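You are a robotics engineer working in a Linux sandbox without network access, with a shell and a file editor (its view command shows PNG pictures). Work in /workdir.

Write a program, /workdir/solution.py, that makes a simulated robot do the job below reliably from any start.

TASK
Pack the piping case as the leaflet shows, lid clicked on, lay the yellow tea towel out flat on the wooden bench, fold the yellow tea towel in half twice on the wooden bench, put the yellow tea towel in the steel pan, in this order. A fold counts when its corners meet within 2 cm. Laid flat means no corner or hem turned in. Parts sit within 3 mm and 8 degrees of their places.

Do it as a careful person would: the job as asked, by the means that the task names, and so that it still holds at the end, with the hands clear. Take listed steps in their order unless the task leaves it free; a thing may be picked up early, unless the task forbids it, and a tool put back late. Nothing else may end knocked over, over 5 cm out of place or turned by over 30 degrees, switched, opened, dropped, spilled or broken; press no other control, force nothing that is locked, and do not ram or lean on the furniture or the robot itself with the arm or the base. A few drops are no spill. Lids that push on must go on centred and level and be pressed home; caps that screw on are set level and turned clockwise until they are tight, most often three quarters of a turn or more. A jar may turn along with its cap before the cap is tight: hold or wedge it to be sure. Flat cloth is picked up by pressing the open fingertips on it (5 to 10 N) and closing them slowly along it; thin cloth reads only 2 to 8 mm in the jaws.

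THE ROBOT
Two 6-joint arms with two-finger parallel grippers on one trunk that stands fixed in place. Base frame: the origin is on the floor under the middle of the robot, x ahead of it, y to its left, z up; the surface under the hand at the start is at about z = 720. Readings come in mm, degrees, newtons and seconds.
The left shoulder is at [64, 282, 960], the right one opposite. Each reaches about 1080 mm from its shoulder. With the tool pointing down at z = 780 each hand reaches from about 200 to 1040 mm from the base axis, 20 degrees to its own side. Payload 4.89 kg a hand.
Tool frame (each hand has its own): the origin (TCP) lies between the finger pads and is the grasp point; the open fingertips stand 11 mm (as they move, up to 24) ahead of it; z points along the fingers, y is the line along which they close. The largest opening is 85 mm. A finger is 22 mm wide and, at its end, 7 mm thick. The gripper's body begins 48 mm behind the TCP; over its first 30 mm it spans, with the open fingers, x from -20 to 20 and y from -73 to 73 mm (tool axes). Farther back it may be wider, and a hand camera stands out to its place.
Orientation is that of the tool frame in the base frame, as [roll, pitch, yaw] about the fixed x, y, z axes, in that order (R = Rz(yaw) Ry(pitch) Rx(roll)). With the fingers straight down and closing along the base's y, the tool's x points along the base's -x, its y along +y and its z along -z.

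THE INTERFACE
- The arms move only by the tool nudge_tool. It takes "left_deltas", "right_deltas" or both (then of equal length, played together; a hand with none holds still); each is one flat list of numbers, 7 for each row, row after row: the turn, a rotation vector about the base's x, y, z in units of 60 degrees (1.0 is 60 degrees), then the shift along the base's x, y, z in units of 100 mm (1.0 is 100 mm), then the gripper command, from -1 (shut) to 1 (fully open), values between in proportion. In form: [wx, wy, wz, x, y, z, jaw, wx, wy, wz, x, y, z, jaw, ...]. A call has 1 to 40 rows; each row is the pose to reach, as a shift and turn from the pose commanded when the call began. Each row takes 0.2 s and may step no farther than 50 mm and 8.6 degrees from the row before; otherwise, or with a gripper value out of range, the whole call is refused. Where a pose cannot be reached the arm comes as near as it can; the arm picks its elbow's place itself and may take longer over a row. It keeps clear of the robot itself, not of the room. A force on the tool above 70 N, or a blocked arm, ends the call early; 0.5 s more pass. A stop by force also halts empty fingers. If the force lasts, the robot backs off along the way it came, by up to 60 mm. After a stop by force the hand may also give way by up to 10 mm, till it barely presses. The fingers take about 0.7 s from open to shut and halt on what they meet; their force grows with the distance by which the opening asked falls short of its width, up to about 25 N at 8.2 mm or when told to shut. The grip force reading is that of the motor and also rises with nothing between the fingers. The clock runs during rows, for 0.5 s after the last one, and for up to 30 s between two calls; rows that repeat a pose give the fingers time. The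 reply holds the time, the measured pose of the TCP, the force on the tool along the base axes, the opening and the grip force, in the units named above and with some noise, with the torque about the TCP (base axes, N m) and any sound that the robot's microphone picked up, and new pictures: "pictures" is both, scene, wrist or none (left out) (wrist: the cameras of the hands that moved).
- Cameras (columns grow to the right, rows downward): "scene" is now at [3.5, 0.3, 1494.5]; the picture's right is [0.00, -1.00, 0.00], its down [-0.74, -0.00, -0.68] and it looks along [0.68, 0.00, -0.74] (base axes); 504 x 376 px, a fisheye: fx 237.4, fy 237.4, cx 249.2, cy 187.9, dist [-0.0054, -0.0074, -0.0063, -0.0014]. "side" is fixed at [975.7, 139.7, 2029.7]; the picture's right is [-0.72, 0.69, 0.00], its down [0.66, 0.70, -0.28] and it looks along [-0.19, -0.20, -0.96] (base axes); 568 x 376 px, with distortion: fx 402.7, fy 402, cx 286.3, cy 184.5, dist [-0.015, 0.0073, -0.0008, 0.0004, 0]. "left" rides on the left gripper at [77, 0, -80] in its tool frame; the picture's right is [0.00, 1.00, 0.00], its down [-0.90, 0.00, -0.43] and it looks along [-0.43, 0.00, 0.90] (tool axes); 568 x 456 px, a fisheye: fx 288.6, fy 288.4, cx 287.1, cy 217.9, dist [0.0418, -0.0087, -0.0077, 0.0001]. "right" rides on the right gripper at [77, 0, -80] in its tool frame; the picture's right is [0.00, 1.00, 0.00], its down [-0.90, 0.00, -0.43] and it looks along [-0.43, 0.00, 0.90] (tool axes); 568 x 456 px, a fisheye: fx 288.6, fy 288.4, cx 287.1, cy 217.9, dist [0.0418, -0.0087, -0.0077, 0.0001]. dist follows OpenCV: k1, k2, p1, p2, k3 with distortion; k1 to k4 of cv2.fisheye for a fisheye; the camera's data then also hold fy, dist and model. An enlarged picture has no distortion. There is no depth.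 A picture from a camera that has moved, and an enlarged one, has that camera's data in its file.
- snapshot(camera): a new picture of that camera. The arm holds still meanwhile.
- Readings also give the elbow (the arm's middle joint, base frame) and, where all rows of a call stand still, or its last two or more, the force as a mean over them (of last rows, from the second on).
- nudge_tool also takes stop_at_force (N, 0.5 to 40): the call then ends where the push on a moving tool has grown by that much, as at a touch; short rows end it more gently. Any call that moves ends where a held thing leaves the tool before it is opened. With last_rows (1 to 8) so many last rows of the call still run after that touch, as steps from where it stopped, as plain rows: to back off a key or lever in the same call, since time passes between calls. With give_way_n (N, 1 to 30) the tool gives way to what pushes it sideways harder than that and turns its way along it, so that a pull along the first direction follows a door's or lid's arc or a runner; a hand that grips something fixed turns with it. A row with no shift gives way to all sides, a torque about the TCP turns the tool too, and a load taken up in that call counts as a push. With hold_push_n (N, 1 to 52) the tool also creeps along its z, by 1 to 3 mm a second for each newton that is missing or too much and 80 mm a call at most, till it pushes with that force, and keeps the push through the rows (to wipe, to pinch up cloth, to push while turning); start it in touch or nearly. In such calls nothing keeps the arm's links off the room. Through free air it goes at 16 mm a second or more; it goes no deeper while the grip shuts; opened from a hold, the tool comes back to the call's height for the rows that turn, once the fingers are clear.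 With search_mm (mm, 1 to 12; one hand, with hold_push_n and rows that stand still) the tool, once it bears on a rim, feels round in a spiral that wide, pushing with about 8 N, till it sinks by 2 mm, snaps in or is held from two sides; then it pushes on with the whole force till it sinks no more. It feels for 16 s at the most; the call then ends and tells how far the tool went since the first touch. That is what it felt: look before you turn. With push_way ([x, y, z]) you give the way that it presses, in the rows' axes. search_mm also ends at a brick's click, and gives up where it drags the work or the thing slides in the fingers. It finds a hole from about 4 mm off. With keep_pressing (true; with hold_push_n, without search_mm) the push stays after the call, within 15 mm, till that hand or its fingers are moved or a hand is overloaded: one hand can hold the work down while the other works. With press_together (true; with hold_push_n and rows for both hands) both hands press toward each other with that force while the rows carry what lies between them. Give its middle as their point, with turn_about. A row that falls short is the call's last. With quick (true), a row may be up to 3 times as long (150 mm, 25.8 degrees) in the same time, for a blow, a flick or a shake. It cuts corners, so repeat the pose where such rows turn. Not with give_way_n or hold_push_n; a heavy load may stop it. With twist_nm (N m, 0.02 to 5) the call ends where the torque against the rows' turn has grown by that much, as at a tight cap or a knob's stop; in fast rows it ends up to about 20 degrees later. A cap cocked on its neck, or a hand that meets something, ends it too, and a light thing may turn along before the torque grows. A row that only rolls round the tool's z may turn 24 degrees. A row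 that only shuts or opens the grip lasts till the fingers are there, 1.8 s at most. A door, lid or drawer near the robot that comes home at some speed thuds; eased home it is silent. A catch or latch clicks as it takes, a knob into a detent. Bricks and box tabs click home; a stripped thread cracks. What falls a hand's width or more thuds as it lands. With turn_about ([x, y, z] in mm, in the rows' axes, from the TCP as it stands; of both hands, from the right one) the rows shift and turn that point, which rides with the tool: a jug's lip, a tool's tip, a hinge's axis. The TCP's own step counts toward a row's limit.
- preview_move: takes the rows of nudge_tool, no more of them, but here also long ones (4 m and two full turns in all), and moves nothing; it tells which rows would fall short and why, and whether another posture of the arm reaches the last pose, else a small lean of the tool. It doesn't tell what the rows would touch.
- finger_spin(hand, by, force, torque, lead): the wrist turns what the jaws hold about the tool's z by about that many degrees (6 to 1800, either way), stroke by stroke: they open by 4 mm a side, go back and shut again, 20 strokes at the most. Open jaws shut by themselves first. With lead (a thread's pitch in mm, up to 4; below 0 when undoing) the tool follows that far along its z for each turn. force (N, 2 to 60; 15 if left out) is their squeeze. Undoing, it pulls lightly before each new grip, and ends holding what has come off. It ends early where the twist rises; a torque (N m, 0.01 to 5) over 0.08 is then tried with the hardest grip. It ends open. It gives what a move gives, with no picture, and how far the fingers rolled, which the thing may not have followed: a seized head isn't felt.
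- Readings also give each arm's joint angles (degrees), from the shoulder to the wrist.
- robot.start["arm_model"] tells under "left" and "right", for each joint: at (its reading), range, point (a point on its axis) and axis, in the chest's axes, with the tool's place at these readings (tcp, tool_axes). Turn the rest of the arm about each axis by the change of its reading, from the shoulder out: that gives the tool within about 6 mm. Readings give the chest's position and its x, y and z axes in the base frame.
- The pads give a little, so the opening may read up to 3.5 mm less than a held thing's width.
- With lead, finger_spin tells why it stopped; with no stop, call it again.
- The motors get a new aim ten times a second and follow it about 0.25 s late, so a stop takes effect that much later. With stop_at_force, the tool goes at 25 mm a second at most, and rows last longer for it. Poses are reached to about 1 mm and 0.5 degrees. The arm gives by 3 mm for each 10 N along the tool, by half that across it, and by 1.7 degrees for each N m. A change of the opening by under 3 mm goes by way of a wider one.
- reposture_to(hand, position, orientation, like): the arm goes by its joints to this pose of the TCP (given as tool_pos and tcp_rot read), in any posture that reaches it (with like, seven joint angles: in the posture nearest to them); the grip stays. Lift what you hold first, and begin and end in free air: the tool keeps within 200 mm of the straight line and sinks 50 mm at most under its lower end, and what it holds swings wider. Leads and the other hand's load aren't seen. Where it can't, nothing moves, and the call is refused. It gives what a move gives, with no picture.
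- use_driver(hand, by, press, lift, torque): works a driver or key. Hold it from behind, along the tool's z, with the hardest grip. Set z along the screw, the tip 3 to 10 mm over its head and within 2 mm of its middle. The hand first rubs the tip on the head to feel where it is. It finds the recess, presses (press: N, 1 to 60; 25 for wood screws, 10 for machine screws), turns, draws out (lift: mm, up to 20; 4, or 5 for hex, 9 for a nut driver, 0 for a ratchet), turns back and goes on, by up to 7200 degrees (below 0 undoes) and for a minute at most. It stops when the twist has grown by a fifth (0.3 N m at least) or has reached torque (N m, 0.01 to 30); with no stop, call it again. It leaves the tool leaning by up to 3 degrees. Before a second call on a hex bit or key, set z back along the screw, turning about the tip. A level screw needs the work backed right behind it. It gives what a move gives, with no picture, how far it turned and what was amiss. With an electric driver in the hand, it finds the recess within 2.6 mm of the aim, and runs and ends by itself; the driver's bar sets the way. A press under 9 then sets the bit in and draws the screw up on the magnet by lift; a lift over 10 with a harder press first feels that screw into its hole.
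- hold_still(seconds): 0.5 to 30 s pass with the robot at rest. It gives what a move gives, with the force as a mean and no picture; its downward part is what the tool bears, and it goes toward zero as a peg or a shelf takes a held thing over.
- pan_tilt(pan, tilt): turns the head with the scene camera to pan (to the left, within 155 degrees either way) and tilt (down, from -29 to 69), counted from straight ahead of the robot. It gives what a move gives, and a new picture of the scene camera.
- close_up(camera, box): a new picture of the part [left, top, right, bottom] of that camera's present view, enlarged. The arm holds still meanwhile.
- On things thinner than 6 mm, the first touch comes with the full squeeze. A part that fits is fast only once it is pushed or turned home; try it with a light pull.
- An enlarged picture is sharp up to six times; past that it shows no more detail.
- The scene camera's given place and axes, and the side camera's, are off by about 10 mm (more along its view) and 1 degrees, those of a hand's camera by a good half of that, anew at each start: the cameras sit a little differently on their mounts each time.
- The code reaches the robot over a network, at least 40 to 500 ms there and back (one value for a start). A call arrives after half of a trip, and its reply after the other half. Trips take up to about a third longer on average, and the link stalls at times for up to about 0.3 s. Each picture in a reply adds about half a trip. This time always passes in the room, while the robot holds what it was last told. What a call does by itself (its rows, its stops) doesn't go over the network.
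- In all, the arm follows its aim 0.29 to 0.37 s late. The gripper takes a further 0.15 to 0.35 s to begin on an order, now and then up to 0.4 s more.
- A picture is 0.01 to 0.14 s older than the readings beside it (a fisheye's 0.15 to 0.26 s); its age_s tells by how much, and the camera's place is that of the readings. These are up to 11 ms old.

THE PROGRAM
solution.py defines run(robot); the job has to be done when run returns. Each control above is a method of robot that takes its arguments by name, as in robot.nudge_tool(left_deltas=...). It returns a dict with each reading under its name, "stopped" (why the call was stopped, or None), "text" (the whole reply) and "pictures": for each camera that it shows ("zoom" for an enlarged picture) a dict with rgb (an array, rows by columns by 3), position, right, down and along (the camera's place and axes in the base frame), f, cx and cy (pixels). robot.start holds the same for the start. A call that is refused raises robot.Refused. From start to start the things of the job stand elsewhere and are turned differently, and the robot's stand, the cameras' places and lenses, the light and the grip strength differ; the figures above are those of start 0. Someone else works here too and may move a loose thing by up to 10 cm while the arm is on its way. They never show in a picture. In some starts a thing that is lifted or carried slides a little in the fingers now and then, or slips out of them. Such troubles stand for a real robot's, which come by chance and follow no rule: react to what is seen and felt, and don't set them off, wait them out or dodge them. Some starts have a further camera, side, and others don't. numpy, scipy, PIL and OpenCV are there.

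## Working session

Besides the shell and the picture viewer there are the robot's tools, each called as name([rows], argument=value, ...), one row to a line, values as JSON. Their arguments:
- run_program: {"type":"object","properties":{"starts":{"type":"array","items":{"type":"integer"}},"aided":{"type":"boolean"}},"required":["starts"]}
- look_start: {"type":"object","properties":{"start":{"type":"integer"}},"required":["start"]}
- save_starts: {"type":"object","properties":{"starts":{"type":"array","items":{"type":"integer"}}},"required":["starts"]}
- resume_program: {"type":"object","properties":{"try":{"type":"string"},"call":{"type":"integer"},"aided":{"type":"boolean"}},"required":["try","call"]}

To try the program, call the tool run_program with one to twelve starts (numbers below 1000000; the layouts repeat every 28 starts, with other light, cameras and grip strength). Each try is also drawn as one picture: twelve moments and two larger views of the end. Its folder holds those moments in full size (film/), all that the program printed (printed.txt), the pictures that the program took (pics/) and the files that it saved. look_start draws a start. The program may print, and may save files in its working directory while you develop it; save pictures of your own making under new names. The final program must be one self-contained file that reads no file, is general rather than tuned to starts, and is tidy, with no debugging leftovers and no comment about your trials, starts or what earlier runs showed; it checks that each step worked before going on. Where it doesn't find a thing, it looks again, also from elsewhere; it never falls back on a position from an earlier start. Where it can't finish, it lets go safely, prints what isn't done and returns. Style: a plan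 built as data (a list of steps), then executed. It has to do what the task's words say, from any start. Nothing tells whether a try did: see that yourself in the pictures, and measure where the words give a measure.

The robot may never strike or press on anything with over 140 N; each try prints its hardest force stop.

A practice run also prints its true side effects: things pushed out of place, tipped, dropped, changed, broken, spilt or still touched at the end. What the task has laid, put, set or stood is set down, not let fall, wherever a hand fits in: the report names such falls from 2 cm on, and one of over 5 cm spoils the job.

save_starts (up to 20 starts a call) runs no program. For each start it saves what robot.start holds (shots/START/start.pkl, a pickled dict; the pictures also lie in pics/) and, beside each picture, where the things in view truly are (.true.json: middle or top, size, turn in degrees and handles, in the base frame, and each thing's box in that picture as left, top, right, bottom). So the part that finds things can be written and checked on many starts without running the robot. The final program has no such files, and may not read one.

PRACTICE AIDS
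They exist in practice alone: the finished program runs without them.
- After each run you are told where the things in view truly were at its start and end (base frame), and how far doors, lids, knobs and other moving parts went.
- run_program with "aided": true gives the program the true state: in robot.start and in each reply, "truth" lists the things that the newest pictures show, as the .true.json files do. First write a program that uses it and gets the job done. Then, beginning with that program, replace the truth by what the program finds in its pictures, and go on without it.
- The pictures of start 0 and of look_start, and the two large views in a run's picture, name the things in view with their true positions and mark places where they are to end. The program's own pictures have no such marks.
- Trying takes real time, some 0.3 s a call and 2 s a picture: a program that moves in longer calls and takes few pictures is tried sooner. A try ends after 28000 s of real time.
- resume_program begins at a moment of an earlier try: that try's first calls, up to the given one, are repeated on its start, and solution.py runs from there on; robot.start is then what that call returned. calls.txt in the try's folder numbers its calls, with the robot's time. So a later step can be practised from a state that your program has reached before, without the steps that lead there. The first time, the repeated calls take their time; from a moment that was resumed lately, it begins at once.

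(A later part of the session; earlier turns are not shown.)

```bash
cd /workdir && sed -n 260,490p src/h_case.py; cat src/z_plan.py exp/full.py exp/rec.py
```

```text
        held, _ = self.hover_with(hand, tool, held)
        tool = tool.shifted(UP * (ground - piping_tip(tool.carrying(held)).corners()[:, 2].min()))
        rig.move({hand: [tool.shifted(UP * 10)]}, speed=20.0)
        rig.move({hand: [tool.shifted(UP * -4)]}, speed=2.0, stop_at_force=2.5)
        tip = piping_tip(rig.pose(hand).carrying(held))
        self.things[colour] = tip if tilt_of(tip.axis) > 30 else resting_tip(tip.pose.p, 0, 0, ground)
        rig.jaws([hand], 25.0, over=1, wait=2)
        self.let_go(hand, self.GRIP_OPENING + 8)

    def set_down(self, colour, carry, held):
        cost, tool, _ = self.setting_down(carry.hand, colour, held, [carry.spot], carry.lean, carry.yaws)
        if not np.isfinite(cost):
            raise Blocked(f"there is no way to set the {colour} tip down")
        self.lower_tip(colour, carry.hand, tool, held, carry.spot[2])

    def put_on_peg(self, colour, hand, held):
        rig, scene = self.rig, self.scene
        cost, tool = self.seating(hand, colour, held)
        if not np.isfinite(cost):
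            raise Blocked(f"there is no way to the {colour} peg")
        held, view = self.hover_with(hand, tool, held)
        if not scene.check_case(view.without([piping_tip(rig.pose(hand).carrying(held)).corners(2.0)])):
            raise Displaced("the case is not where it was")
        axes = pointing_down(bearing(np.cross(tool.r[:, 1], UP)), upright_lean(held))
        tool = Pose(scene.seat(colour).p - axes @ held.p, axes)
        rig.move({hand: [tool.shifted(UP * (self.HOVER - 4)), tool.shifted(UP * 24)]}, speed=12.0)
        if not rig.move({hand: [tool.shifted(UP * 6)]}, speed=5.0, stop_at_force=8.0).touched:
            rig.move({hand: [tool.shifted(UP * -8)]}, speed=1.5, stop_at_force=14.0)
        log('  short',round(rig.pose(hand).p[2] - tool.p[2],1))
        if rig.pose(hand).p[2] > tool.p[2] + 5.5:
            raise Missed(f"the {colour} tip does not go on to its peg")
        self.let_go(hand, self.RELEASE_OPENING)
        if not self.is_seated(rig.look(hand), colour):
            raise Missed(f"the {colour} tip is not on its peg")
        self.things[colour] = piping_tip(scene.seat(colour))
        scene.packed.append(colour)

    def back_off(self, colour, carry, held):
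        """Leaves the hand empty and clear; a tip that it still holds goes back to where it came from."""
        rig, hand = self.rig, carry.hand
        rise = UP * max(self.scene.floor + 85 - rig.pose(hand).p[2], 0)
        if held is not None and not rig.is_empty(hand) and rig.width(hand) > 8:
            rig.shift(hand, rise, speed=20.0)
            self.lower_tip(colour, hand, carry.grip, held, self.scene.ground(carry.grip.carrying(held).p))
        else:
            rig.jaws([hand], max(rig.opening[hand], self.RELEASE_OPENING), wait=2)
            rig.shift(hand, rise, speed=20.0)

    def pack_tip(self, wanted):
        self.failed_grips = []
        for _ in range(10):
            colour, carry, held = wanted, None, None
            try:
                self.locate_tip(colour)
                carry = self.plan(colour)
                if carry is None:
                    colour, carry = self.plan_clearing(wanted)
                log('PLAN',colour,carry.hand,round(carry.cost),np.round(carry.grip.r[:,2],2),carry.spot,carry.lean)
                held = self.pick(colour, carry)
                if carry.spot is None:
                    return self.put_on_peg(colour, carry.hand, held)
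                self.set_down(colour, carry, held)
            except (Missed, Dropped, Blocked) as trouble:
                log('MISSED',repr(trouble))
                if carry:
                    self.back_off(colour, carry, held)
                if isinstance(trouble, (Displaced, Blocked)):
                    self.scene.look_again()
        raise Failed(f"the {wanted} tip is not on its peg")


class Closer:
    """Clicks the lid on to the case."""

    LIFT, SEAT_DEPTH = 60.0, 8.0

    def __init__(self, rig, scene):
        self.rig, self.scene, self.things = rig, scene, scene.things

    def fit_lid(self, views, top, spread, reaches, with_knob=True):
        """The pose of the lid's top face, starting from a guess, and how well that fits the pictures."""
        def posed(values):
            return top.carrying(Pose(values[:3], rotation(values[3:])))

        def solids(values):
            parts = [Box(posed(values), np.array([*LID[:2], 0.0])).outline(),
                     Box(posed(values).advanced(KNOB[2] / 2), np.array(KNOB)).corners()]
            return parts if with_knob else parts[:1]

        fit = fit_outline(views, solids, np.zeros(6), np.array(spread, float), reaches, 3.0, tolerance=0.8)
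        log('  lidfit',np.round(fit.values,1),round(fit.agreement,2),round(fit.coverage,2))
        return posed(fit.values), fit.agreement

    def locate_lid(self):
        top = self.things["lid"].pose.advanced(LID[2] / 2)
        hand = min(HANDS, key=lambda hand: dist(self.rig.arms[hand].base, top.p))
        outward = bearing(top.p - self.rig.arms[hand].base)
        views = [self.rig.look_at(top.p, 200.0, yaw=outward + swing) for swing in (-45, 45)]
        top, agreement = self.fit_lid([view for view in views if view], top, [6, 6, 3, 3, 3, 3], (12, 7, 3, 1.5))
        if agreement < 0.5:
            raise Displaced("the lid is not where it was")
        self.scene.set_lid(top)
        return top

    def seats(self):
        """The two poses of the lid's top face on the closed case."""
        return [Pose(self.scene.case.p + UP * (LID[2] - self.SEAT_DEPTH), self.scene.case.r @ turn(UP, yaw)) for yaw in (0, 180)]

    def plan(self, top):
        """The hand, its pose in the frame of the lid's top, its opening, and which way round the lid goes on."""
        rig, options = self.rig, []
        for hand in HANDS:
            for yaw, lean in [(yaw, 0) for yaw in (0, 180)] + [(yaw, lean) for yaw in (90, 270) for lean in range(0, 40, 6)]:
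                width = KNOB[1] if yaw % 180 == 0 else KNOB[0]
                axes = pointing_down(yaw, lean)
                grip = Pose(UP * (2.0 + 11 * abs(axes[2, 0])) + heading(yaw) * 9 * abs(axes[2, 0]), axes).advanced(-finger_reach(width))
                for way, seat in enumerate(self.seats()):
                    tools = [place.shifted(UP * lift).carrying(grip) for place in (top, seat) for lift in (0, self.LIFT)]
                    joints, fits, _ = rig.arms[hand].solve(*stacked(tools))
                    gap = rig.clearance(hand, tools, width + 20, ignore=("lid", "knob", *COLOURS)).min()
                    if fits.all() and gap > 5 and abs(joints[0, 5] - joints[2, 5]) < 100:
                        strain = max(22 - joints[:, 2].min(), 0) * 3 + 0.03 * np.abs(joints[:, 5]).max()
                        options.append((strain + 0.3 * width + 0.5 * lean + max(25 - gap, 0), hand, grip, width, way))
        if not options:
            raise Blocked("no hand can take the lid to the case")
        return min(options, key=lambda option: option[0])[1:]

    def pick(self, hand, top, grip, width):
        rig = self.rig
        rig.travel(hand, top.shifted(UP * 45).carrying(grip), opening=width + 20, settle=1)
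        seen, agreement = self.fit_lid([rig.look(hand)], top, [2, 2, 0.5, 0.3, 0.3, 1.5], (5, 2.5, 1.5))
        if agreement < 0.5:
            raise Displaced("the lid is not where it was")
        tool = seen.carrying(grip)
        rig.move({hand: [tool.shifted(UP * 32)]})
        rig.move({hand: [tool]}, speed=5.0, stop_at_force=5.0)
        if rig.pose(hand).p[2] > tool.p[2] + 6:
            raise Missed("a finger met the lid's handle")
        rig.jaws([hand], width + 2, over=3)
        rig.jaws([hand], 0.0, over=1, wait=2)
        if abs(rig.width(hand) - width) > 5:
            raise Missed("the lid's handle is not in the fingers")
        held = rig.pose(hand).inverse().carrying(seen)
        rig.shift(hand, UP * 18, speed=10.0)
        return Pose(held.p * [1, 0, 1], held.r)

    @staticmethod
    def rim_spheres(held):
        foot = Box(held.advanced(4 - LID[2]), np.array([LID[0] - 8, LID[1] - 8, 0.0])).outline()
        rim = [a + (b - a) * share for a, b in zip(foot, np.roll(foot, 1, 0)) for share in np.arange(0, 1, 0.1)]
        return [(*point, 4.0) for point in rim] + [(*point, 4.0) for point in Box(held, np.array([*LID[:2], 0.0])).outline()]

    def carry_over(self, hand, held, way):
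        """Brings the lid over the case by way of a stop from which the camera sees both; tells how the lid is held."""
        rig, how = self.rig, dict(load=self.rim_spheres(held), ignore=("lid", "knob"))
        above = self.seats()[way].shifted(UP * (self.LIFT + 4))
        stops = [Pose(above.to_base(offset), above.r) for offset in ((0, 135, 0), (0, -135, 0), (170, 0, 0), (-170, 0, 0))]
        stops = sorted((stop.carrying(held.inverse()) for stop in stops), key=lambda stop: dist(stop.p, rig.pose(hand).p))
        if not rig.travel_to_any([(hand, stop) for stop in stops], margin=5.0, speed=30.0, **how):
            raise Blocked("there is no way to the case with the lid")
        view = rig.look(hand)
        if rig.width(hand) < 6:
            raise Dropped("the lid has left the fingers")
        across = abs(held.r[1, 1]) > 0.7
        free = np.array([4, 0.01, 2, 0.01, 3, 0.01] if across else [0.01, 4, 2, 3, 0.01, 0.01])
        top, agreement = self.fit_lid([view], rig.pose(hand).carrying(held), free * 0.01, (1.5,), False)
        slid, better = self.fit_lid([view], top, free, (8, 4, 2, 1.5), False)
        top = slid if better > agreement + 0.12 else top
        held = rig.pose(hand).inverse().carrying(top)
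        if not self.scene.check_case(view.without([Box(top.advanced(-LID[2] / 2), np.array(LID)).corners(3.0)]), update=False):
            raise Displaced("the case is not where it was")
        rig.travel(hand, above.carrying(held.inverse()), speed=25.0, settle=1, **how)
        return held

    def press_on(self, hand, held, way):
        rig = self.rig
        tool = self.seats()[way].carrying(held.inverse())
        rig.move({hand: [tool.shifted(UP * 16)]}, speed=5.0, stop_at_force=5.0)
        rig.move({hand: [tool.shifted(UP * -4)]}, speed=1.5, stop_at_force=5.0)
        log('  lid touch',round(rig.pose(hand).p[2]-tool.p[2],1))
        if rig.pose(hand).p[2] > tool.p[2] + self.SEAT_DEPTH + 5:
            raise Missed("the lid does not go over the tips")
        press = dict(hold_push_n=45.0, push_way=[0, 0, -1])
        if rig.pose(hand).p[2] > tool.p[2] + self.SEAT_DEPTH - 2:
            press["search_mm"] = 4.0
        sounds = rig.play({hand: [(rig.pose(hand), 0.0)] * 10}, **press).sounds
        if not sounds and rig.pose(hand).p[2] < tool.p[2] + self.SEAT_DEPTH - 2:
            sounds = rig.play({hand: [(rig.pose(hand), 0.0)] * 15}, hold_push_n=52.0, push_way=[0, 0, -1]).sounds
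        log('  lid press',round(rig.pose(hand).p[2]-tool.p[2],1),sounds)
        if not sounds or rig.pose(hand).p[2] > tool.p[2] + 3.5:
            raise Missed("the lid has not clicked home")

    def put_back(self, hand, top, held):
        """Returns the lid to where it was taken from."""
        rig, how = self.rig, dict(load=self.rim_spheres(held), ignore=("lid", "knob"))
        if rig.width(hand) > 6:
            rig.shift(hand, UP * max(self.seats()[0].p[2] + self.LIFT - rig.pose(hand).carrying(held).p[2], 0), speed=10.0)
            rig.travel(hand, top.shifted(UP * 18).carrying(held.inverse()), speed=25.0, **how)
            rig.move({hand: [top.shifted(UP * -8).carrying(held.inverse())]}, speed=3.0, stop_at_force=4.0)

    def close(self):
        rig, scene = self.rig, self.scene
        for _ in range(5):
            hand = held = trouble = None
            try:
                view = rig.look_at(scene.case.p, 200.0)
                if not view or not scene.check_case(view):
                    raise Displaced("the case is not where it was")
                top = self.locate_lid()
                hand, grip, width, way = self.plan(top)
                log('LIDPLAN',hand,np.round(grip.r[:,2],2),width,way)
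                held = self.pick(hand, top, grip, width)
                held = self.carry_over(hand, held, way)
                self.press_on(hand, held, way)
            except (Missed, Dropped, Blocked) as error:
                trouble = error
                log('MISSED',repr(trouble))
                if held is not None:
                    self.put_back(hand, top, held)
            if hand and rig.pose(hand).p[2] < scene.floor + 170:
                rig.jaws([hand], width + 20, wait=2)
                rig.shift(hand, UP * 45, speed=20.0, settle=1)
            if trouble is None:
                for name in (*PEGS, *COLOURS):
                    del self.things[name]
                return scene.set_lid(self.seats()[way])
            scene.look_again()
        raise Failed("the lid is not on the case")
# ---------------------------------------------------------------- the plan

@dataclass
class Step:
    """One step of the job. If it fails, the plan goes on from the step named `again_from`, or ends if there is none."""

    name: str
    action: object
    again_from: str = None


def build_plan(rig, scene, spreader):
    packer, folder = Packer(rig, scene, spreader.uncover), Folder(spreader.hands)
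    lay_flat = "lay the towel out flat"
    return [
        Step("find the things of the job", scene.survey),
        *(Step(f"put the {colour} tip on its peg", functools.partial(packer.pack_tip, colour)) for colour in COLOURS),
        Step("click the lid on", Closer(rig, scene).close),
        Step(lay_flat, spreader.lay_flat),
        Step("fold the towel in half", folder.fold_once, again_from=lay_flat),
        Step("fold the towel in half again", folder.fold_twice, again_from=lay_flat),
        Step("put the towel in the pan", folder.put_in_pan, again_from=lay_flat),
    ]


def execute(plan, let_go, restarts=4):
    """Runs the steps in their order; returns those that are not done."""
    names, index = [step.name for step in plan], 0
    while index < len(plan):
        step = plan[index]
        log('=====',step.name)
        try:
            step.action()
            index += 1
        except Failed as trouble:
            print(f"Could not {step.name}: {trouble}.")
            log('FAILED',repr(trouble))
            with contextlib.suppress(Failed):
                let_go()
            if step.again_from is None or restarts == 0:
                break
            index, restarts = names.index(step.again_from), restarts - 1
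    return names[index:]


def run(robot):
    rig = Rig(robot)
    scene = Scene(rig)
    spreader = Spreader(ClothHands(rig, scene))
    left_undone = execute(build_plan(rig, scene, spreader), spreader.let_go)
    for hand in HANDS * 2:
        with contextlib.suppress(Failed):
            rig.park(hand)
    print("Not done: " + "; ".join(left_undone) + "." if left_undone else "The job is done.")
def tlog(robot,what):
    t=robot.truth.get('yellow tea towel')
    if t:
        C=np.array(t['own_corners']); D=cdist(C,C)
        log('TRUTH',what,'open',t['lies_open'],'top',t['top_z'],'corners',C.astype(int).tolist(),'d01,32,03,12,02,13',np.round([D[0,1],D[3,2],D[0,3],D[1,2],D[0,2],D[1,3]]).astype(int).tolist())
_run=run
def run(robot):
    import traceback
    robot=Rec(robot); ow=ClothHands.watch
    def watch(self,place=None):
        robot.tag='watch'; c=ow(self,place); tlog(robot,'watch'); robot.tag=''; return c
    ClothHands.watch=watch
    try: _run(robot)
    except Exception: log(traceback.format_exc()); print('CRASH')

# ======== development only: logs every call, keeps readings beside pictures
import json as _json
_LOG=[]
def log(*a):
    if not _LOG: _LOG.append(open('log.txt','a'))
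    print(*a,file=_LOG[0],flush=True)
def _js(o): return o.tolist() if hasattr(o,'tolist') else str(o)
class Rec:
    def __init__(s,robot):
        s._r=robot; s.start=robot.start; s.Refused=robot.Refused; s.truth={}; s.n=0; s.tag=''; s.last=robot.start; s.t0=time.time()
        s._take(robot.start); s.f=open('shots.jsonl','a')
    def _take(s,r):
        tr=r.get('truth')
        if tr:
            for t in (tr['things'] if isinstance(tr,dict) else tr): s.truth[t['name']]=t
        if 'left_tool_pos' in r: s.last=r
    def __getattr__(s,name):
        def call(**kw):
            t=time.time(); r=getattr(s._r,name)(**kw); s._take(r)
            if name!='preview_move': s.n+=1
            hands=[h for h in HANDS if h+'_deltas' in kw]
            odd=[f'{k}:{str(v)[:90]}' for k,v in r.items() if not k.startswith(('left_','right_','left joints','right joints','chest','head','stopped')) and k not in('text','pictures','time','truth')]
            log(f"#{s.n} t{r.get('time',0):.0f} r{time.time()-s.t0:.0f} {name[:5]}",kw.get('camera',''),*[f"{h[0]}{len(kw[h+'_deltas'])//7} {r[h+'_tool_pos']} F{r.get(h+'_mean force',r[h+'_ft_force'])} w{r[h+'_gripper_width']} g{r[h+'_finger_force']}" for h in hands],(r.get('stopped') or '')[:60],*odd)
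            for cam,p in (r.get('pictures') or {}).items():
                print(_json.dumps(dict(n=s.n,cam=cam,camera=kw.get('camera',cam),tag=s.tag,pic={k:v for k,v in p.items() if k!='rgb'},reading={k:v for k,v in s.last.items() if k.startswith(('left_','right_'))},truth=s.truth),default=_js),file=s.f,flush=True)
            return r
        return call
```

```bash
cd /workdir && cat src/i_plan.py
```

```text
# ---------------------------------------------------------------- planning how the hands lead the cloth

HOVER = 85.0
RELEASE_OPENING = 40.0
LEANS = np.arange(-40.0, 41.0, 10.0)
TILTS = rotation([np.zeros(3)] + [heading(360 * k / count) * tilt for tilt, count in ((12, 8), (24, 12), (36, 12), (48, 12), (60, 12))
                                  for k in range(count)])


class Unreachable(Blocked):
    """No plan was found, and nothing has moved."""


@dataclass
class Aim:
    """Where a hand's fingertips are to be. The ridge of cloth between them runs along `yaw`, out to the cloth's edge.

    In a pinch with an `anchor`, the finger on that side stays where it is, on the cloth, and the other comes from beside the cloth.
    """

    point: np.ndarray
    yaw: float
    opening: float = 0.0
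    pinching: bool = False
    anchor: np.ndarray = None

    @staticmethod
    def of(tool, flip):
        """The aim that a shut hand meets in this pose."""
        upright = Rotation.align_vectors([-UP], [tool.r[:, 2]])[0].as_matrix() @ tool.r
        return Aim(tool.advanced(finger_reach(0)).p, bearing(-upright[:, 0]) - flip)

    def tools(self, flip):
        """The tool poses that will do, as arrays, and a cost for each; `flip` tells on which side the camera is."""
        upright = level_frame(self.point, self.yaw + flip).r * [-1, 1, -1]
        r = (rotation(LEANS[:, None] * upright[:, 1]) if self.pinching else TILTS) @ upright
        tilt = np.degrees(np.arccos(np.clip(-r[:, 2, 2], -1, 1)))
        first_touch = r[:, :, 0] * np.clip(-4 * r[:, 2:, 0], -1, 1) * [8, 8, 0] * self.pinching
        lift = 11 * abs(r[:, 2, 0]) + (self.opening / 2 + 7) * abs(r[:, 2, 1])
        p = self.point - first_touch + UP * lift[:, None] - r[:, :, 2] * finger_reach(self.opening)
        return p, r, tilt * (0.5 + tilt / 40 if self.opening else 0.12)


@dataclass
class Hang:
    """How cloth hangs from the hands. For each hand: how far to the left of the middle it is, and which way its
    ridge points, both as seen along the way in which the cloth is laid. If it is loose, it is drawn taut first."""

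    holds: dict
    drop: float
    loose: bool = False

    @staticmethod
    def pairs(span, ridge, drop, loose=False):
        """The two ways in which the hands can share a pair of holds."""
        return [Hang({"left": (side * span / 2, side * ridge), "right": (-side * span / 2, -side * ridge)}, drop, loose)
                for side in (1, -1)]

    @property
    def span(self):
        return sum(abs(left) for left, _ in self.holds.values())

    def spanning(self, span):
        return Hang({hand: (np.sign(left) * span / 2, ridge) for hand, (left, ridge) in self.holds.items()}, self.drop)

    def station(self, frame, opening=0.0, pinching=False):
        ahead = bearing(frame.r[:, 0])
        return {hand: Aim(frame.to_base([0, left, 0]), ahead + ridge, opening, pinching) for hand, (left, ridge) in self.holds.items()}

    def lifting(self, start, middle, goal):
        """Stations from the aims at the start, by way of a point over the cloth's middle, to the frame in which it hangs."""
        hands = sorted(start, key=lambda hand: self.holds[hand][0])
        across = start[hands[-1]].point - start[hands[0]].point
        first = bearing(across) - 90 if len(hands) == 2 else start[hands[0]].yaw - self.holds[hands[0]][1]
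        swing = wrap(bearing(goal.r[:, 0]) - first)
        carried = self.spanning(min(np.linalg.norm(across), self.span) - 10 * self.loose)
        clear = min(min(aim.point[2] for aim in start.values()) + 50, middle[2])
        stations = [{hand: Aim(at_height(aim.point, max(aim.point[2], clear)), aim.yaw) for hand, aim in start.items()}]
        for share in np.linspace(0, 1, int(max(abs(swing) / 28, dist(middle, goal.p) / 170)) + 2):
            holds = {hand: (left, ridge + (1 - share) * wrap(start[hand].yaw - first - ridge))
                     for hand, (left, ridge) in carried.holds.items()}
            stations.append(Hang(holds, self.drop).station(level_frame(middle + (goal.p - middle) * share, first + swing * share)))
        return stations


@dataclass
class Lay:
    """A way to lay hanging cloth down: its lower end comes to rest at the frame's origin, and the hands go along x.

    The cloth comes down `run_in` mm short of the origin, which may be beyond the bench's edge. The hands end at `height`.
    So much of it as is `heaped` is let straight down first.
    """

    frame: Pose
    cost: float
    run_in: float
    height: float
    over_edge: bool = False
    heaped: float = 0.0

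    def at(self, ahead, left=0.0, up=0.0, turned=0.0):
        return level_frame(self.frame.to_base([ahead, left, up]), bearing(self.frame.r[:, 0]) + turned)

    def path(self, drop):
        low, top, drop = self.height, drop + 25, drop - self.heaped
        end = drop - low * (0.35 + 0.65 * low / drop)
        if self.over_edge:
            down = [(0, 0.55 * drop), (0, 0.12 * drop), (self.run_in + 0.45 * drop, 0.09 * drop)]
        else:
            down = [(0.04 * drop, 0.95 * drop), (0.4 * drop, 0.57 * drop), (min(0.78 * drop, drop - low), 0.22 * drop)]
        down = [(ahead - self.run_in, max(up, low)) for ahead, up in [(0, top)] + down]
        return [self.at(ahead, 0, up) for ahead, up in down + [(end - 0.06 * drop, low + 0.04 * drop), (end, low)]]

    def stations(self, hang):
        path = self.path(hang.drop)
        return [hang.station(frame) for frame in path[:-1]] + [hang.station(path[-1], RELEASE_OPENING * (self.height < 40))]


@dataclass
class Scheme:
    """One way to take the cloth up and lay it down again. Of the `sequels`, which are stations, one has to be possible after it."""

    cost: float
    pinches: dict
    hang: Hang
    lay: Lay
    sequels: list
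    at_corners: bool = False
    flips: dict = None
    lifting: dict = None
    laying: dict = None


class Planner:
    """Chooses how the hands tilt along their stations, so that both reach them and keep clear of all things and of each other."""

    IGNORED = ("bench", "towel")

    def __init__(self, rig):
        self.rig = rig

    def reachable(self, hand, aim, flip):
        """Of an aim's tool poses, or of one fixed pose: those in reach, their costs and their joint angles."""
        arm, fixed = self.rig.arms[hand], isinstance(aim, Pose)
        p, r, costs = (*stacked([aim]), np.zeros(1)) if fixed else aim.tools(flip)
        joints, fits, _ = arm.solve(p, r)
        if not fixed and aim.pinching:
            fits &= arm.solve(p + UP * HOVER, r)[1]
        spare = np.minimum(joints - arm.low, arm.high - joints)
        costs = costs + np.maximum([0, 0, 10, 0, 10, 45] - spare, 0) @ [0, 0, 1.5, 0, 0.5, 0.12]
        fits |= fixed
        return p[fits], r[fits], costs[fits], joints[fits]

    def estimate(self, stations):
        """A cost by reach alone, with each camera on the side of its own arm."""
        total = 0.0
        for hand, aim in (item for station in stations for item in station.items()):
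            flip = 180 * (heading(aim.yaw) @ (aim.point - self.rig.arms[hand].base) < 0)
            total += self.reachable(hand, aim, flip)[2].min(initial=np.inf) if np.isfinite(total) else 0
        return total

    def choices(self, hand, station, flip):
        """The tool poses, costs, joint angles and spheres among which a hand can choose at a station."""
        rig = self.rig
        aim = station.get(hand) or (rig.resting_pose(hand) if rig.is_empty(hand) else rig.pose(hand))
        p, r, costs, joints = self.reachable(hand, aim, flip)
        poses = [Pose(*pose) for pose in zip(p, r)]
        if poses and isinstance(aim, Aim):
            gaps = rig.clearance(hand, poses, aim.opening, ignore=self.IGNORED)
            costs = costs + np.where(gaps > 4, 1.5 * np.maximum(16 - gaps, 0), np.inf)
        keep = [k for k in np.argsort(costs)[:26] if np.isfinite(costs[k])]
        poses = [poses[k] for k in keep]
        return keep and (poses, costs[keep], joints[keep], body_spheres(rig.arms[hand], poses, getattr(aim, "opening", 0.0)))

    @staticmethod
    def gap_costs(first, second):
        (a, ra), (b, rb) = [(centres[:, radii > 15], radii[radii > 15]) for centres, radii in (first, second)]
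        apart = cdist(a.reshape(-1, 3), b.reshape(-1, 3)).reshape(len(a), len(ra), len(b), len(rb))
        gaps = ((apart - rb).min(3) - ra[:, None]).min(1)
        return np.where(gaps > 22, 0.5 * np.maximum(55 - gaps, 0), np.inf)

    def solve(self, layers):
        """The least cost of a way through the stations' choices, and each hand's poses on it."""
        links, total = [], None
        for before, layer in zip([None] + layers, layers):
            costs = layer[0][1][:, None] + layer[1][1] + self.gap_costs(layer[0][3], layer[1][3])
            if before:
                steps = []
                for (old, _, old_joints, _), (new, _, new_joints, _) in zip(before, layer):
                    tilting = cdist(stacked(old)[1][:, :, 2], stacked(new)[1][:, :, 2])
                    rolls = abs(old_joints[:, None, 5] - new_joints[:, 5]) < 130
                    steps.append(np.where(rolls, 14 * tilting + 30 * tilting ** 2, np.inf))
                halfway = total[:, :, None] + steps[1]
                whole = halfway.min(1)[:, None] + steps[0][:, :, None]
                links.append((whole.argmin(0), halfway.argmin(1)))
                costs += whole.min(0)
            total = costs
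            if not np.isfinite(total.min()):
                return np.inf, None
        picks = [np.unravel_index(np.argmin(total), total.shape)]
        for left, right in links[::-1]:
            picks.insert(0, (left[picks[0]], right[left[picks[0]], picks[0][1]]))
        return total.min(), {hand: [layer[k][0][pick[k]] for layer, pick in zip(layers, picks)] for k, hand in enumerate(HANDS)}

    def is_clear(self, tracks, hands):
        """Whether these hands can also pass between their stations."""
        rig = self.rig
        paths = {hand: [a.toward(b, share) for a, b in zip(track, track[1:]) for share in np.linspace(0, 1, 6)[1:]]
                 for hand, track in tracks.items()}
        if not paths["left"]:
            return True
        return gap_between(*(body_spheres(rig.arms[hand], paths[hand], 0.0) for hand in HANDS)).min() > 8 and all(
            rig.arms[hand].follows(paths[hand]) and rig.clearance(hand, paths[hand], 0.0, ignore=self.IGNORED).min() > 1 for hand in hands)

    def best_way(self, stations, flips):
        """The least cost over the flips that are still free, with the hands' poses and their flips."""
        options = {hand: [] for hand in HANDS}
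        for hand in HANDS:
            for flip in [flips.get(hand, 0)] if hand in flips or hand not in stations[0] else (0, 180):
                choices = list(itertools.takewhile(bool, (self.choices(hand, station, flip) for station in stations)))
                if len(choices) == len(stations):
                    options[hand].append((flip, choices))
        ways = [(*self.solve(list(zip(left[1], right[1]))), dict(left=left[0], right=right[0]))
                for left, right in itertools.product(*options.values())]
        for cost, tracks, chosen in sorted(ways, key=lambda way: way[0]):
            if tracks and self.is_clear(tracks, stations[0]):
                return cost, {hand: tracks[hand] for hand in stations[0]}, {hand: chosen[hand] for hand in stations[0]}
        return np.inf, None, None

    def pinching_order(self, pinches, tracks):
        """An order, the far pinch first if that will do, in which the hands can get to their pinches; None if there is none."""
        rig = self.rig
        for order in itertools.permutations(sorted(pinches, key=lambda hand: -np.linalg.norm(pinches[hand].point))):
            if len(tracks) < 2 or not order or rig.route(order[-1], tracks[order[-1]][0].shifted(UP * HOVER), rig.resting_pose(order[-1]),
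                                                         tracks[other(order[-1])][0], opening=pinches[order[-1]].opening):
                return order
        return None

    def work_out(self, scheme, middle, holding):
        """The scheme with its tracks; `holding` has the flip of each hand that holds the cloth already."""
        poses = {hand: self.rig.pose(hand) for hand in holding}
        start = {**{hand: Aim.of(poses[hand], flip) for hand, flip in holding.items()}, **scheme.pinches}
        after = min([self.best_way([sequel], {})[0] for sequel in scheme.sequels], default=0.0)
        laying = scheme.lay.stations(scheme.hang)
        lifting = [{**poses, **scheme.pinches}] + scheme.hang.lifting(start, middle, scheme.lay.path(scheme.hang.drop)[0])
        cost, tracks, flips = self.best_way(lifting + laying, holding) if np.isfinite(after) else (np.inf, None, None)
        order = tracks and self.pinching_order(scheme.pinches, tracks)
        if order is None:
            return None
        return replace(scheme, cost=scheme.cost + scheme.lay.cost + cost + after, flips=flips,
                       pinches={hand: scheme.pinches[hand] for hand in order},
                       lifting={hand: track[:len(lifting)] for hand, track in tracks.items()},
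                       laying={hand: track[len(lifting):] for hand, track in tracks.items()})

    def rank(self, schemes):
        """Those of the schemes that may be in reach, the most promising first."""
        costs = []
        for scheme in schemes:
            stations = scheme.lay.stations(scheme.hang)
            costs.append(scheme.cost + scheme.lay.cost + self.estimate([scheme.pinches, stations[-1], stations[0], stations[2]]))
            if np.isfinite(costs[-1]):
                costs[-1] += min([self.estimate([sequel]) for sequel in scheme.sequels], default=0.0)
        return [schemes[k] for k in np.argsort(costs) if np.isfinite(costs[k])]

    def choose(self, schemes, middle, holding):
        """The best of these schemes that the arms can follow; None if there is none."""
        ranked = self.rank(schemes)
        tried = ranked[:12] + ranked[12::max(len(ranked) // 25, 1)]
        found = list(itertools.islice(filter(None, (self.work_out(scheme, middle, holding) for scheme in tried)), 4))
        log('  plan',len(schemes),len(ranked),[round(s.cost) for s in found])
        return min(found, key=lambda scheme: scheme.cost, default=None)
```

```bash
cd /workdir && cat src/j_hands.py
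```

```text
# ---------------------------------------------------------------- handling cloth

class ClothHands:
    """Looks at the towel, pinches it up, carries it and lays it down."""

    PRESS = dict(hold_push_n=7.0, push_way=[0, 0, -1])
    HELD_WIDTH = 0.8

    def __init__(self, rig, scene):
        self.rig, self.scene, self.planner = rig, scene, Planner(rig)
        self.holding, self.pinched = {}, {}

    @property
    def cloth(self):
        return self.scene.things["towel"]

    def watch(self, place=None):
        """The towel's outline. While a hand holds the towel, one picture of the given place has to do."""
        rig, views, cloth = self.rig, [], None
        place = self.cloth.middle if place is None else place
        for _ in range(1 if self.holding else 3):
            view = rig.look_at(place, 330.0 if self.holding else 440.0, [hand for hand in HANDS if hand not in self.holding], aim=12.0)
            views += [view] if view else []
            cloth = self.scene.find_towel(views) if views else None
            if cloth is None or cloth.sure.mean() > 0.995:
                break
            place = (cloth.middle + cloth.outline[~cloth.sure].mean(0)) / 2
        if cloth is None and not self.holding:
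            cloth = self.scene.find_towel(self.scene.overview())
        if cloth is None:
            raise Missed("the towel is not in sight")
        return cloth

    def placements(self, taken, needed, wanted, turn_step, cell):
        """Frames on the bench, spread evenly, in which the `needed` rectangle is free: each with a cost that is low
        where the `wanted` one has room to spare. A rectangle is given as where it begins and ends along x, and its width."""
        def rim(begin, end, width):
            corners = np.array([[begin, -width / 2, 0], [end, -width / 2, 0], [end, width / 2, 0], [begin, width / 2, 0]])
            return np.vstack([np.linspace(a, b, 6, endpoint=False) for a, b in zip(corners, np.roll(corners, -1, 0))])

        bench, found = self.scene.bench, {}
        places = np.array([(back - BENCH[0] / 2, left, 0) for back in range(14, 470, 8) for left in range(-440, 441, 8)], float)
        origins = bench.pose.to_base(places) * [1, 1, 0] + UP * self.scene.floor
        for yaw in bench.yaw + np.arange(0, 360, turn_step):
            axes = level_frame(np.zeros(3), yaw)
            usable = np.flatnonzero(taken.plan_distance(origins[:, None] + axes.to_base(rim(*needed))).min(1) > 4)
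            spare = taken.plan_distance(origins[usable, None] + axes.to_base(rim(*wanted)))
            costs = np.clip(24 - spare.min(1), 0, 30) + 0.8 * np.clip(-spare, 0, 80).mean(1)
            for cost, k in sorted(zip(costs, usable), key=lambda entry: entry[0]):
                found.setdefault((yaw, *((places[k, :2] + [BENCH[0] / 2, cell / 2]) // cell)), (level_frame(origins[k], yaw), cost))
        return list(found.values())

    def run_in_over_edge(self, frame, width):
        """How far short of this frame hanging cloth is clear of the bench's front edge; None if that is no way to it."""
        back = self.scene.bench.pose.to_local(frame.to_base([[0, -width / 2, 0], [0, width / 2, 0]]))[:, 0] + BENCH[0] / 2
        outward = frame.r[:, 0] @ self.scene.bench.pose.r[:, 0]
        return (back.max() + 40) / outward if outward > 0.93 and back.min() < 60 else None

    # ---- pinching

    def nip(self, hand, tool, opening, anchor):
        """Presses the open fingertips on the cloth and closes them slowly; tells whether there is cloth between them."""
        def closing(width):
            if anchor is None:
                return tool
            axes = turn(np.cross(UP, anchor), -min(math.degrees(math.atan(4.5 / (width + 7))), 12)) @ tool.r
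            tips = tool.advanced(finger_reach(opening)).p + anchor * (opening - width) / 2
            return Pose(at_height(tips - axes[:, 2] * finger_reach(width), tool.p[2]), axes)

        rig = self.rig
        rig.move({hand: [closing(opening).shifted(UP * 18)]}, 30.0, opening, settle=1)
        rig.move({hand: [closing(opening).shifted(UP * -8)]}, 4.0, stop_at_force=4.0)
        tool = Pose(at_height(tool.p, rig.pose(hand).p[2]), tool.r)
        widths = [opening] + list(np.linspace(opening, 8 if anchor is None else 12, int(opening / 6)))
        rig.play({hand: [(closing(width), width) for width in widths]}, **self.PRESS)
        rig.jaws([hand], 0.0, **self.PRESS)
        for _ in range(3):
            if anchor is None and rig.squeeze(hand) < 17:
                rig.play({hand: [(rig.pose(hand).shifted(UP * 1.5), 3.5)]})
                rig.jaws([hand], 0.0)
        return rig.width(hand) > (self.HELD_WIDTH if anchor is None else 6.0)

    def displacement(self, hand, around, radius):
        """How far the towel's outline near a point has moved since it was last watched."""
        sheet = Sheet.around(at_height(around, self.cloth.middle[2]), (2 * radius + 40,) * 2, 2.0)
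        newer = Cloth.find(self.scene.without([self.rig.look(hand)], "leaflet", "case", "lid"), sheet)
        shift = newer and self.cloth.shift_to(newer, sheet.frame.p, radius)
        if shift is None:
            raise Displaced("the towel is not where it was")
        return shift

    def pinch(self, hand, scheme):
        rig, aim, tool = self.rig, scheme.pinches[hand], scheme.lifting[hand][0]
        rig.travel(hand, tool.shifted(UP * HOVER), opening=aim.opening, settle=1)
        if scheme.at_corners:
            tool = tool.shifted(self.displacement(hand, aim.point + heading(aim.yaw) * 20, 65.0))
        elif not self.holding and np.linalg.norm(self.displacement(hand, aim.point, 230.0)) > 9:
            raise Displaced("the towel is not where it was")
        for attempt in range(4 if aim.anchor is None else 1):
            with contextlib.suppress(Dropped):
                if self.nip(hand, tool.shifted(heading(aim.yaw) * -4 * attempt), aim.opening + 4 * attempt, aim.anchor):
                    self.holding[hand], self.pinched[hand] = scheme.flips[hand], aim.point
                    return
            rig.jaws([hand], rig.width(hand) + 8, wait=1)
            rig.shift(hand, UP * 25, speed=15.0)
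        rig.rise([hand], self.scene.floor + 110)
        raise Missed("the fingers do not get hold of the towel")

    def check_holds(self):
        if any(self.rig.width(hand) < self.HELD_WIDTH for hand in self.holding):
            raise Dropped("the towel has left the fingers")

    def release(self, hands):
        self.rig.jaws(hands, RELEASE_OPENING, over=3, wait=1)
        self.holding = {hand: flip for hand, flip in self.holding.items() if hand not in hands}
        self.rig.rise(hands, max(self.scene.floor + 120, *(self.rig.pose(hand).p[2] + 30 for hand in hands)))

    # ---- carrying

    @property
    def span(self):
        return dist(*(self.rig.fingertips(hand) for hand in HANDS))

    def stretch(self, longest):
        """Moves the hands apart till the cloth between them is taut."""
        rig, apart = self.rig, unit(self.rig.fingertips("left") - self.rig.fingertips("right"))
        goals = {}
        for hand, side in zip(HANDS, (1, -1)):
            poses = [rig.pose(hand).shifted(apart * side * by) for by in np.linspace(0, max(longest - self.span, 10) / 2, 12)]
            usable = rig.arms[hand].fits(poses) & (rig.clearance(hand, poses, ignore=Planner.IGNORED) > 5)
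            goals[hand] = [poses[int(np.argmin(np.append(usable[1:], False)))]]
        rig.move(goals, 3.0, stop_at_force=1.5)

    def replan(self, scheme, others, middle):
        """The scheme from where the hands are now; if it cannot be followed from there, another that holds the cloth alike."""
        hang = scheme.hang if scheme.hang.loose or len(self.holding) < 2 else scheme.hang.spanning(self.span - 2)
        alike = [replace(other, pinches={}, hang=hang) for other in [scheme] + others
                 if all(np.sign(other.hang.holds.get(hand, [np.nan])[0]) == np.sign(left) for hand, (left, _) in hang.holds.items())]
        scheme = self.planner.work_out(alike[0], middle, self.holding) or self.planner.choose(alike[1:], middle, self.holding)
        if scheme is None:
            raise Blocked("there is no way to lay the towel down")
        return scheme

    def lift(self, schemes, middle, speed):
        """Takes the towel up, over `middle`, by the best of these schemes, and tells which that is."""
        rig = self.rig
        scheme = self.planner.choose(schemes, middle, self.holding)
        if scheme is None:
            raise Unreachable("the hands have no way to take the towel")
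        log('SCHEME',round(scheme.cost),{h:(np.round(a.point).astype(int).tolist(),round(a.yaw)) for h,a in scheme.pinches.items()},np.round(self.scene.bench.pose.to_local(scheme.lay.frame.p)[:2]+[347,0]),round(wrap(bearing(scheme.lay.frame.r[:,0])-self.scene.bench.yaw)),'edge' if scheme.lay.over_edge else '',scheme.lay.height,{h[0]:[round(tilt_of(-q.r[:,2])) for q in scheme.lifting[h]+scheme.laying[h]] for h in scheme.lifting})
        hands = list(scheme.pinches)
        for hand in hands:
            self.pinch(hand, scheme)
            if scheme.at_corners and hand != hands[-1]:
                slack = unit(scheme.pinches[hands[-1]].point - scheme.pinches[hand].point) * 20 + UP * 22
                rig.shift(hand, slack, speed=12.0)
        scheme = self.replan(scheme, schemes, middle) if hands else scheme
        rig.move(scheme.lifting, speed, settle=2)
        if scheme.hang.loose:
            self.check_holds()
            self.stretch(scheme.hang.span + 50)
            log('  span',round(self.span),'expected',round(scheme.hang.span))
            middle = np.mean([rig.fingertips(hand) for hand in HANDS], 0)
            scheme = self.replan(replace(scheme, hang=replace(scheme.hang, loose=False)), schemes, middle)
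            rig.move(scheme.lifting, speed, settle=1)
        self.check_holds()
        return scheme

    def lay(self, scheme, speed):
        self.rig.move(scheme.laying, speed, settle=1)
        self.check_holds()
```

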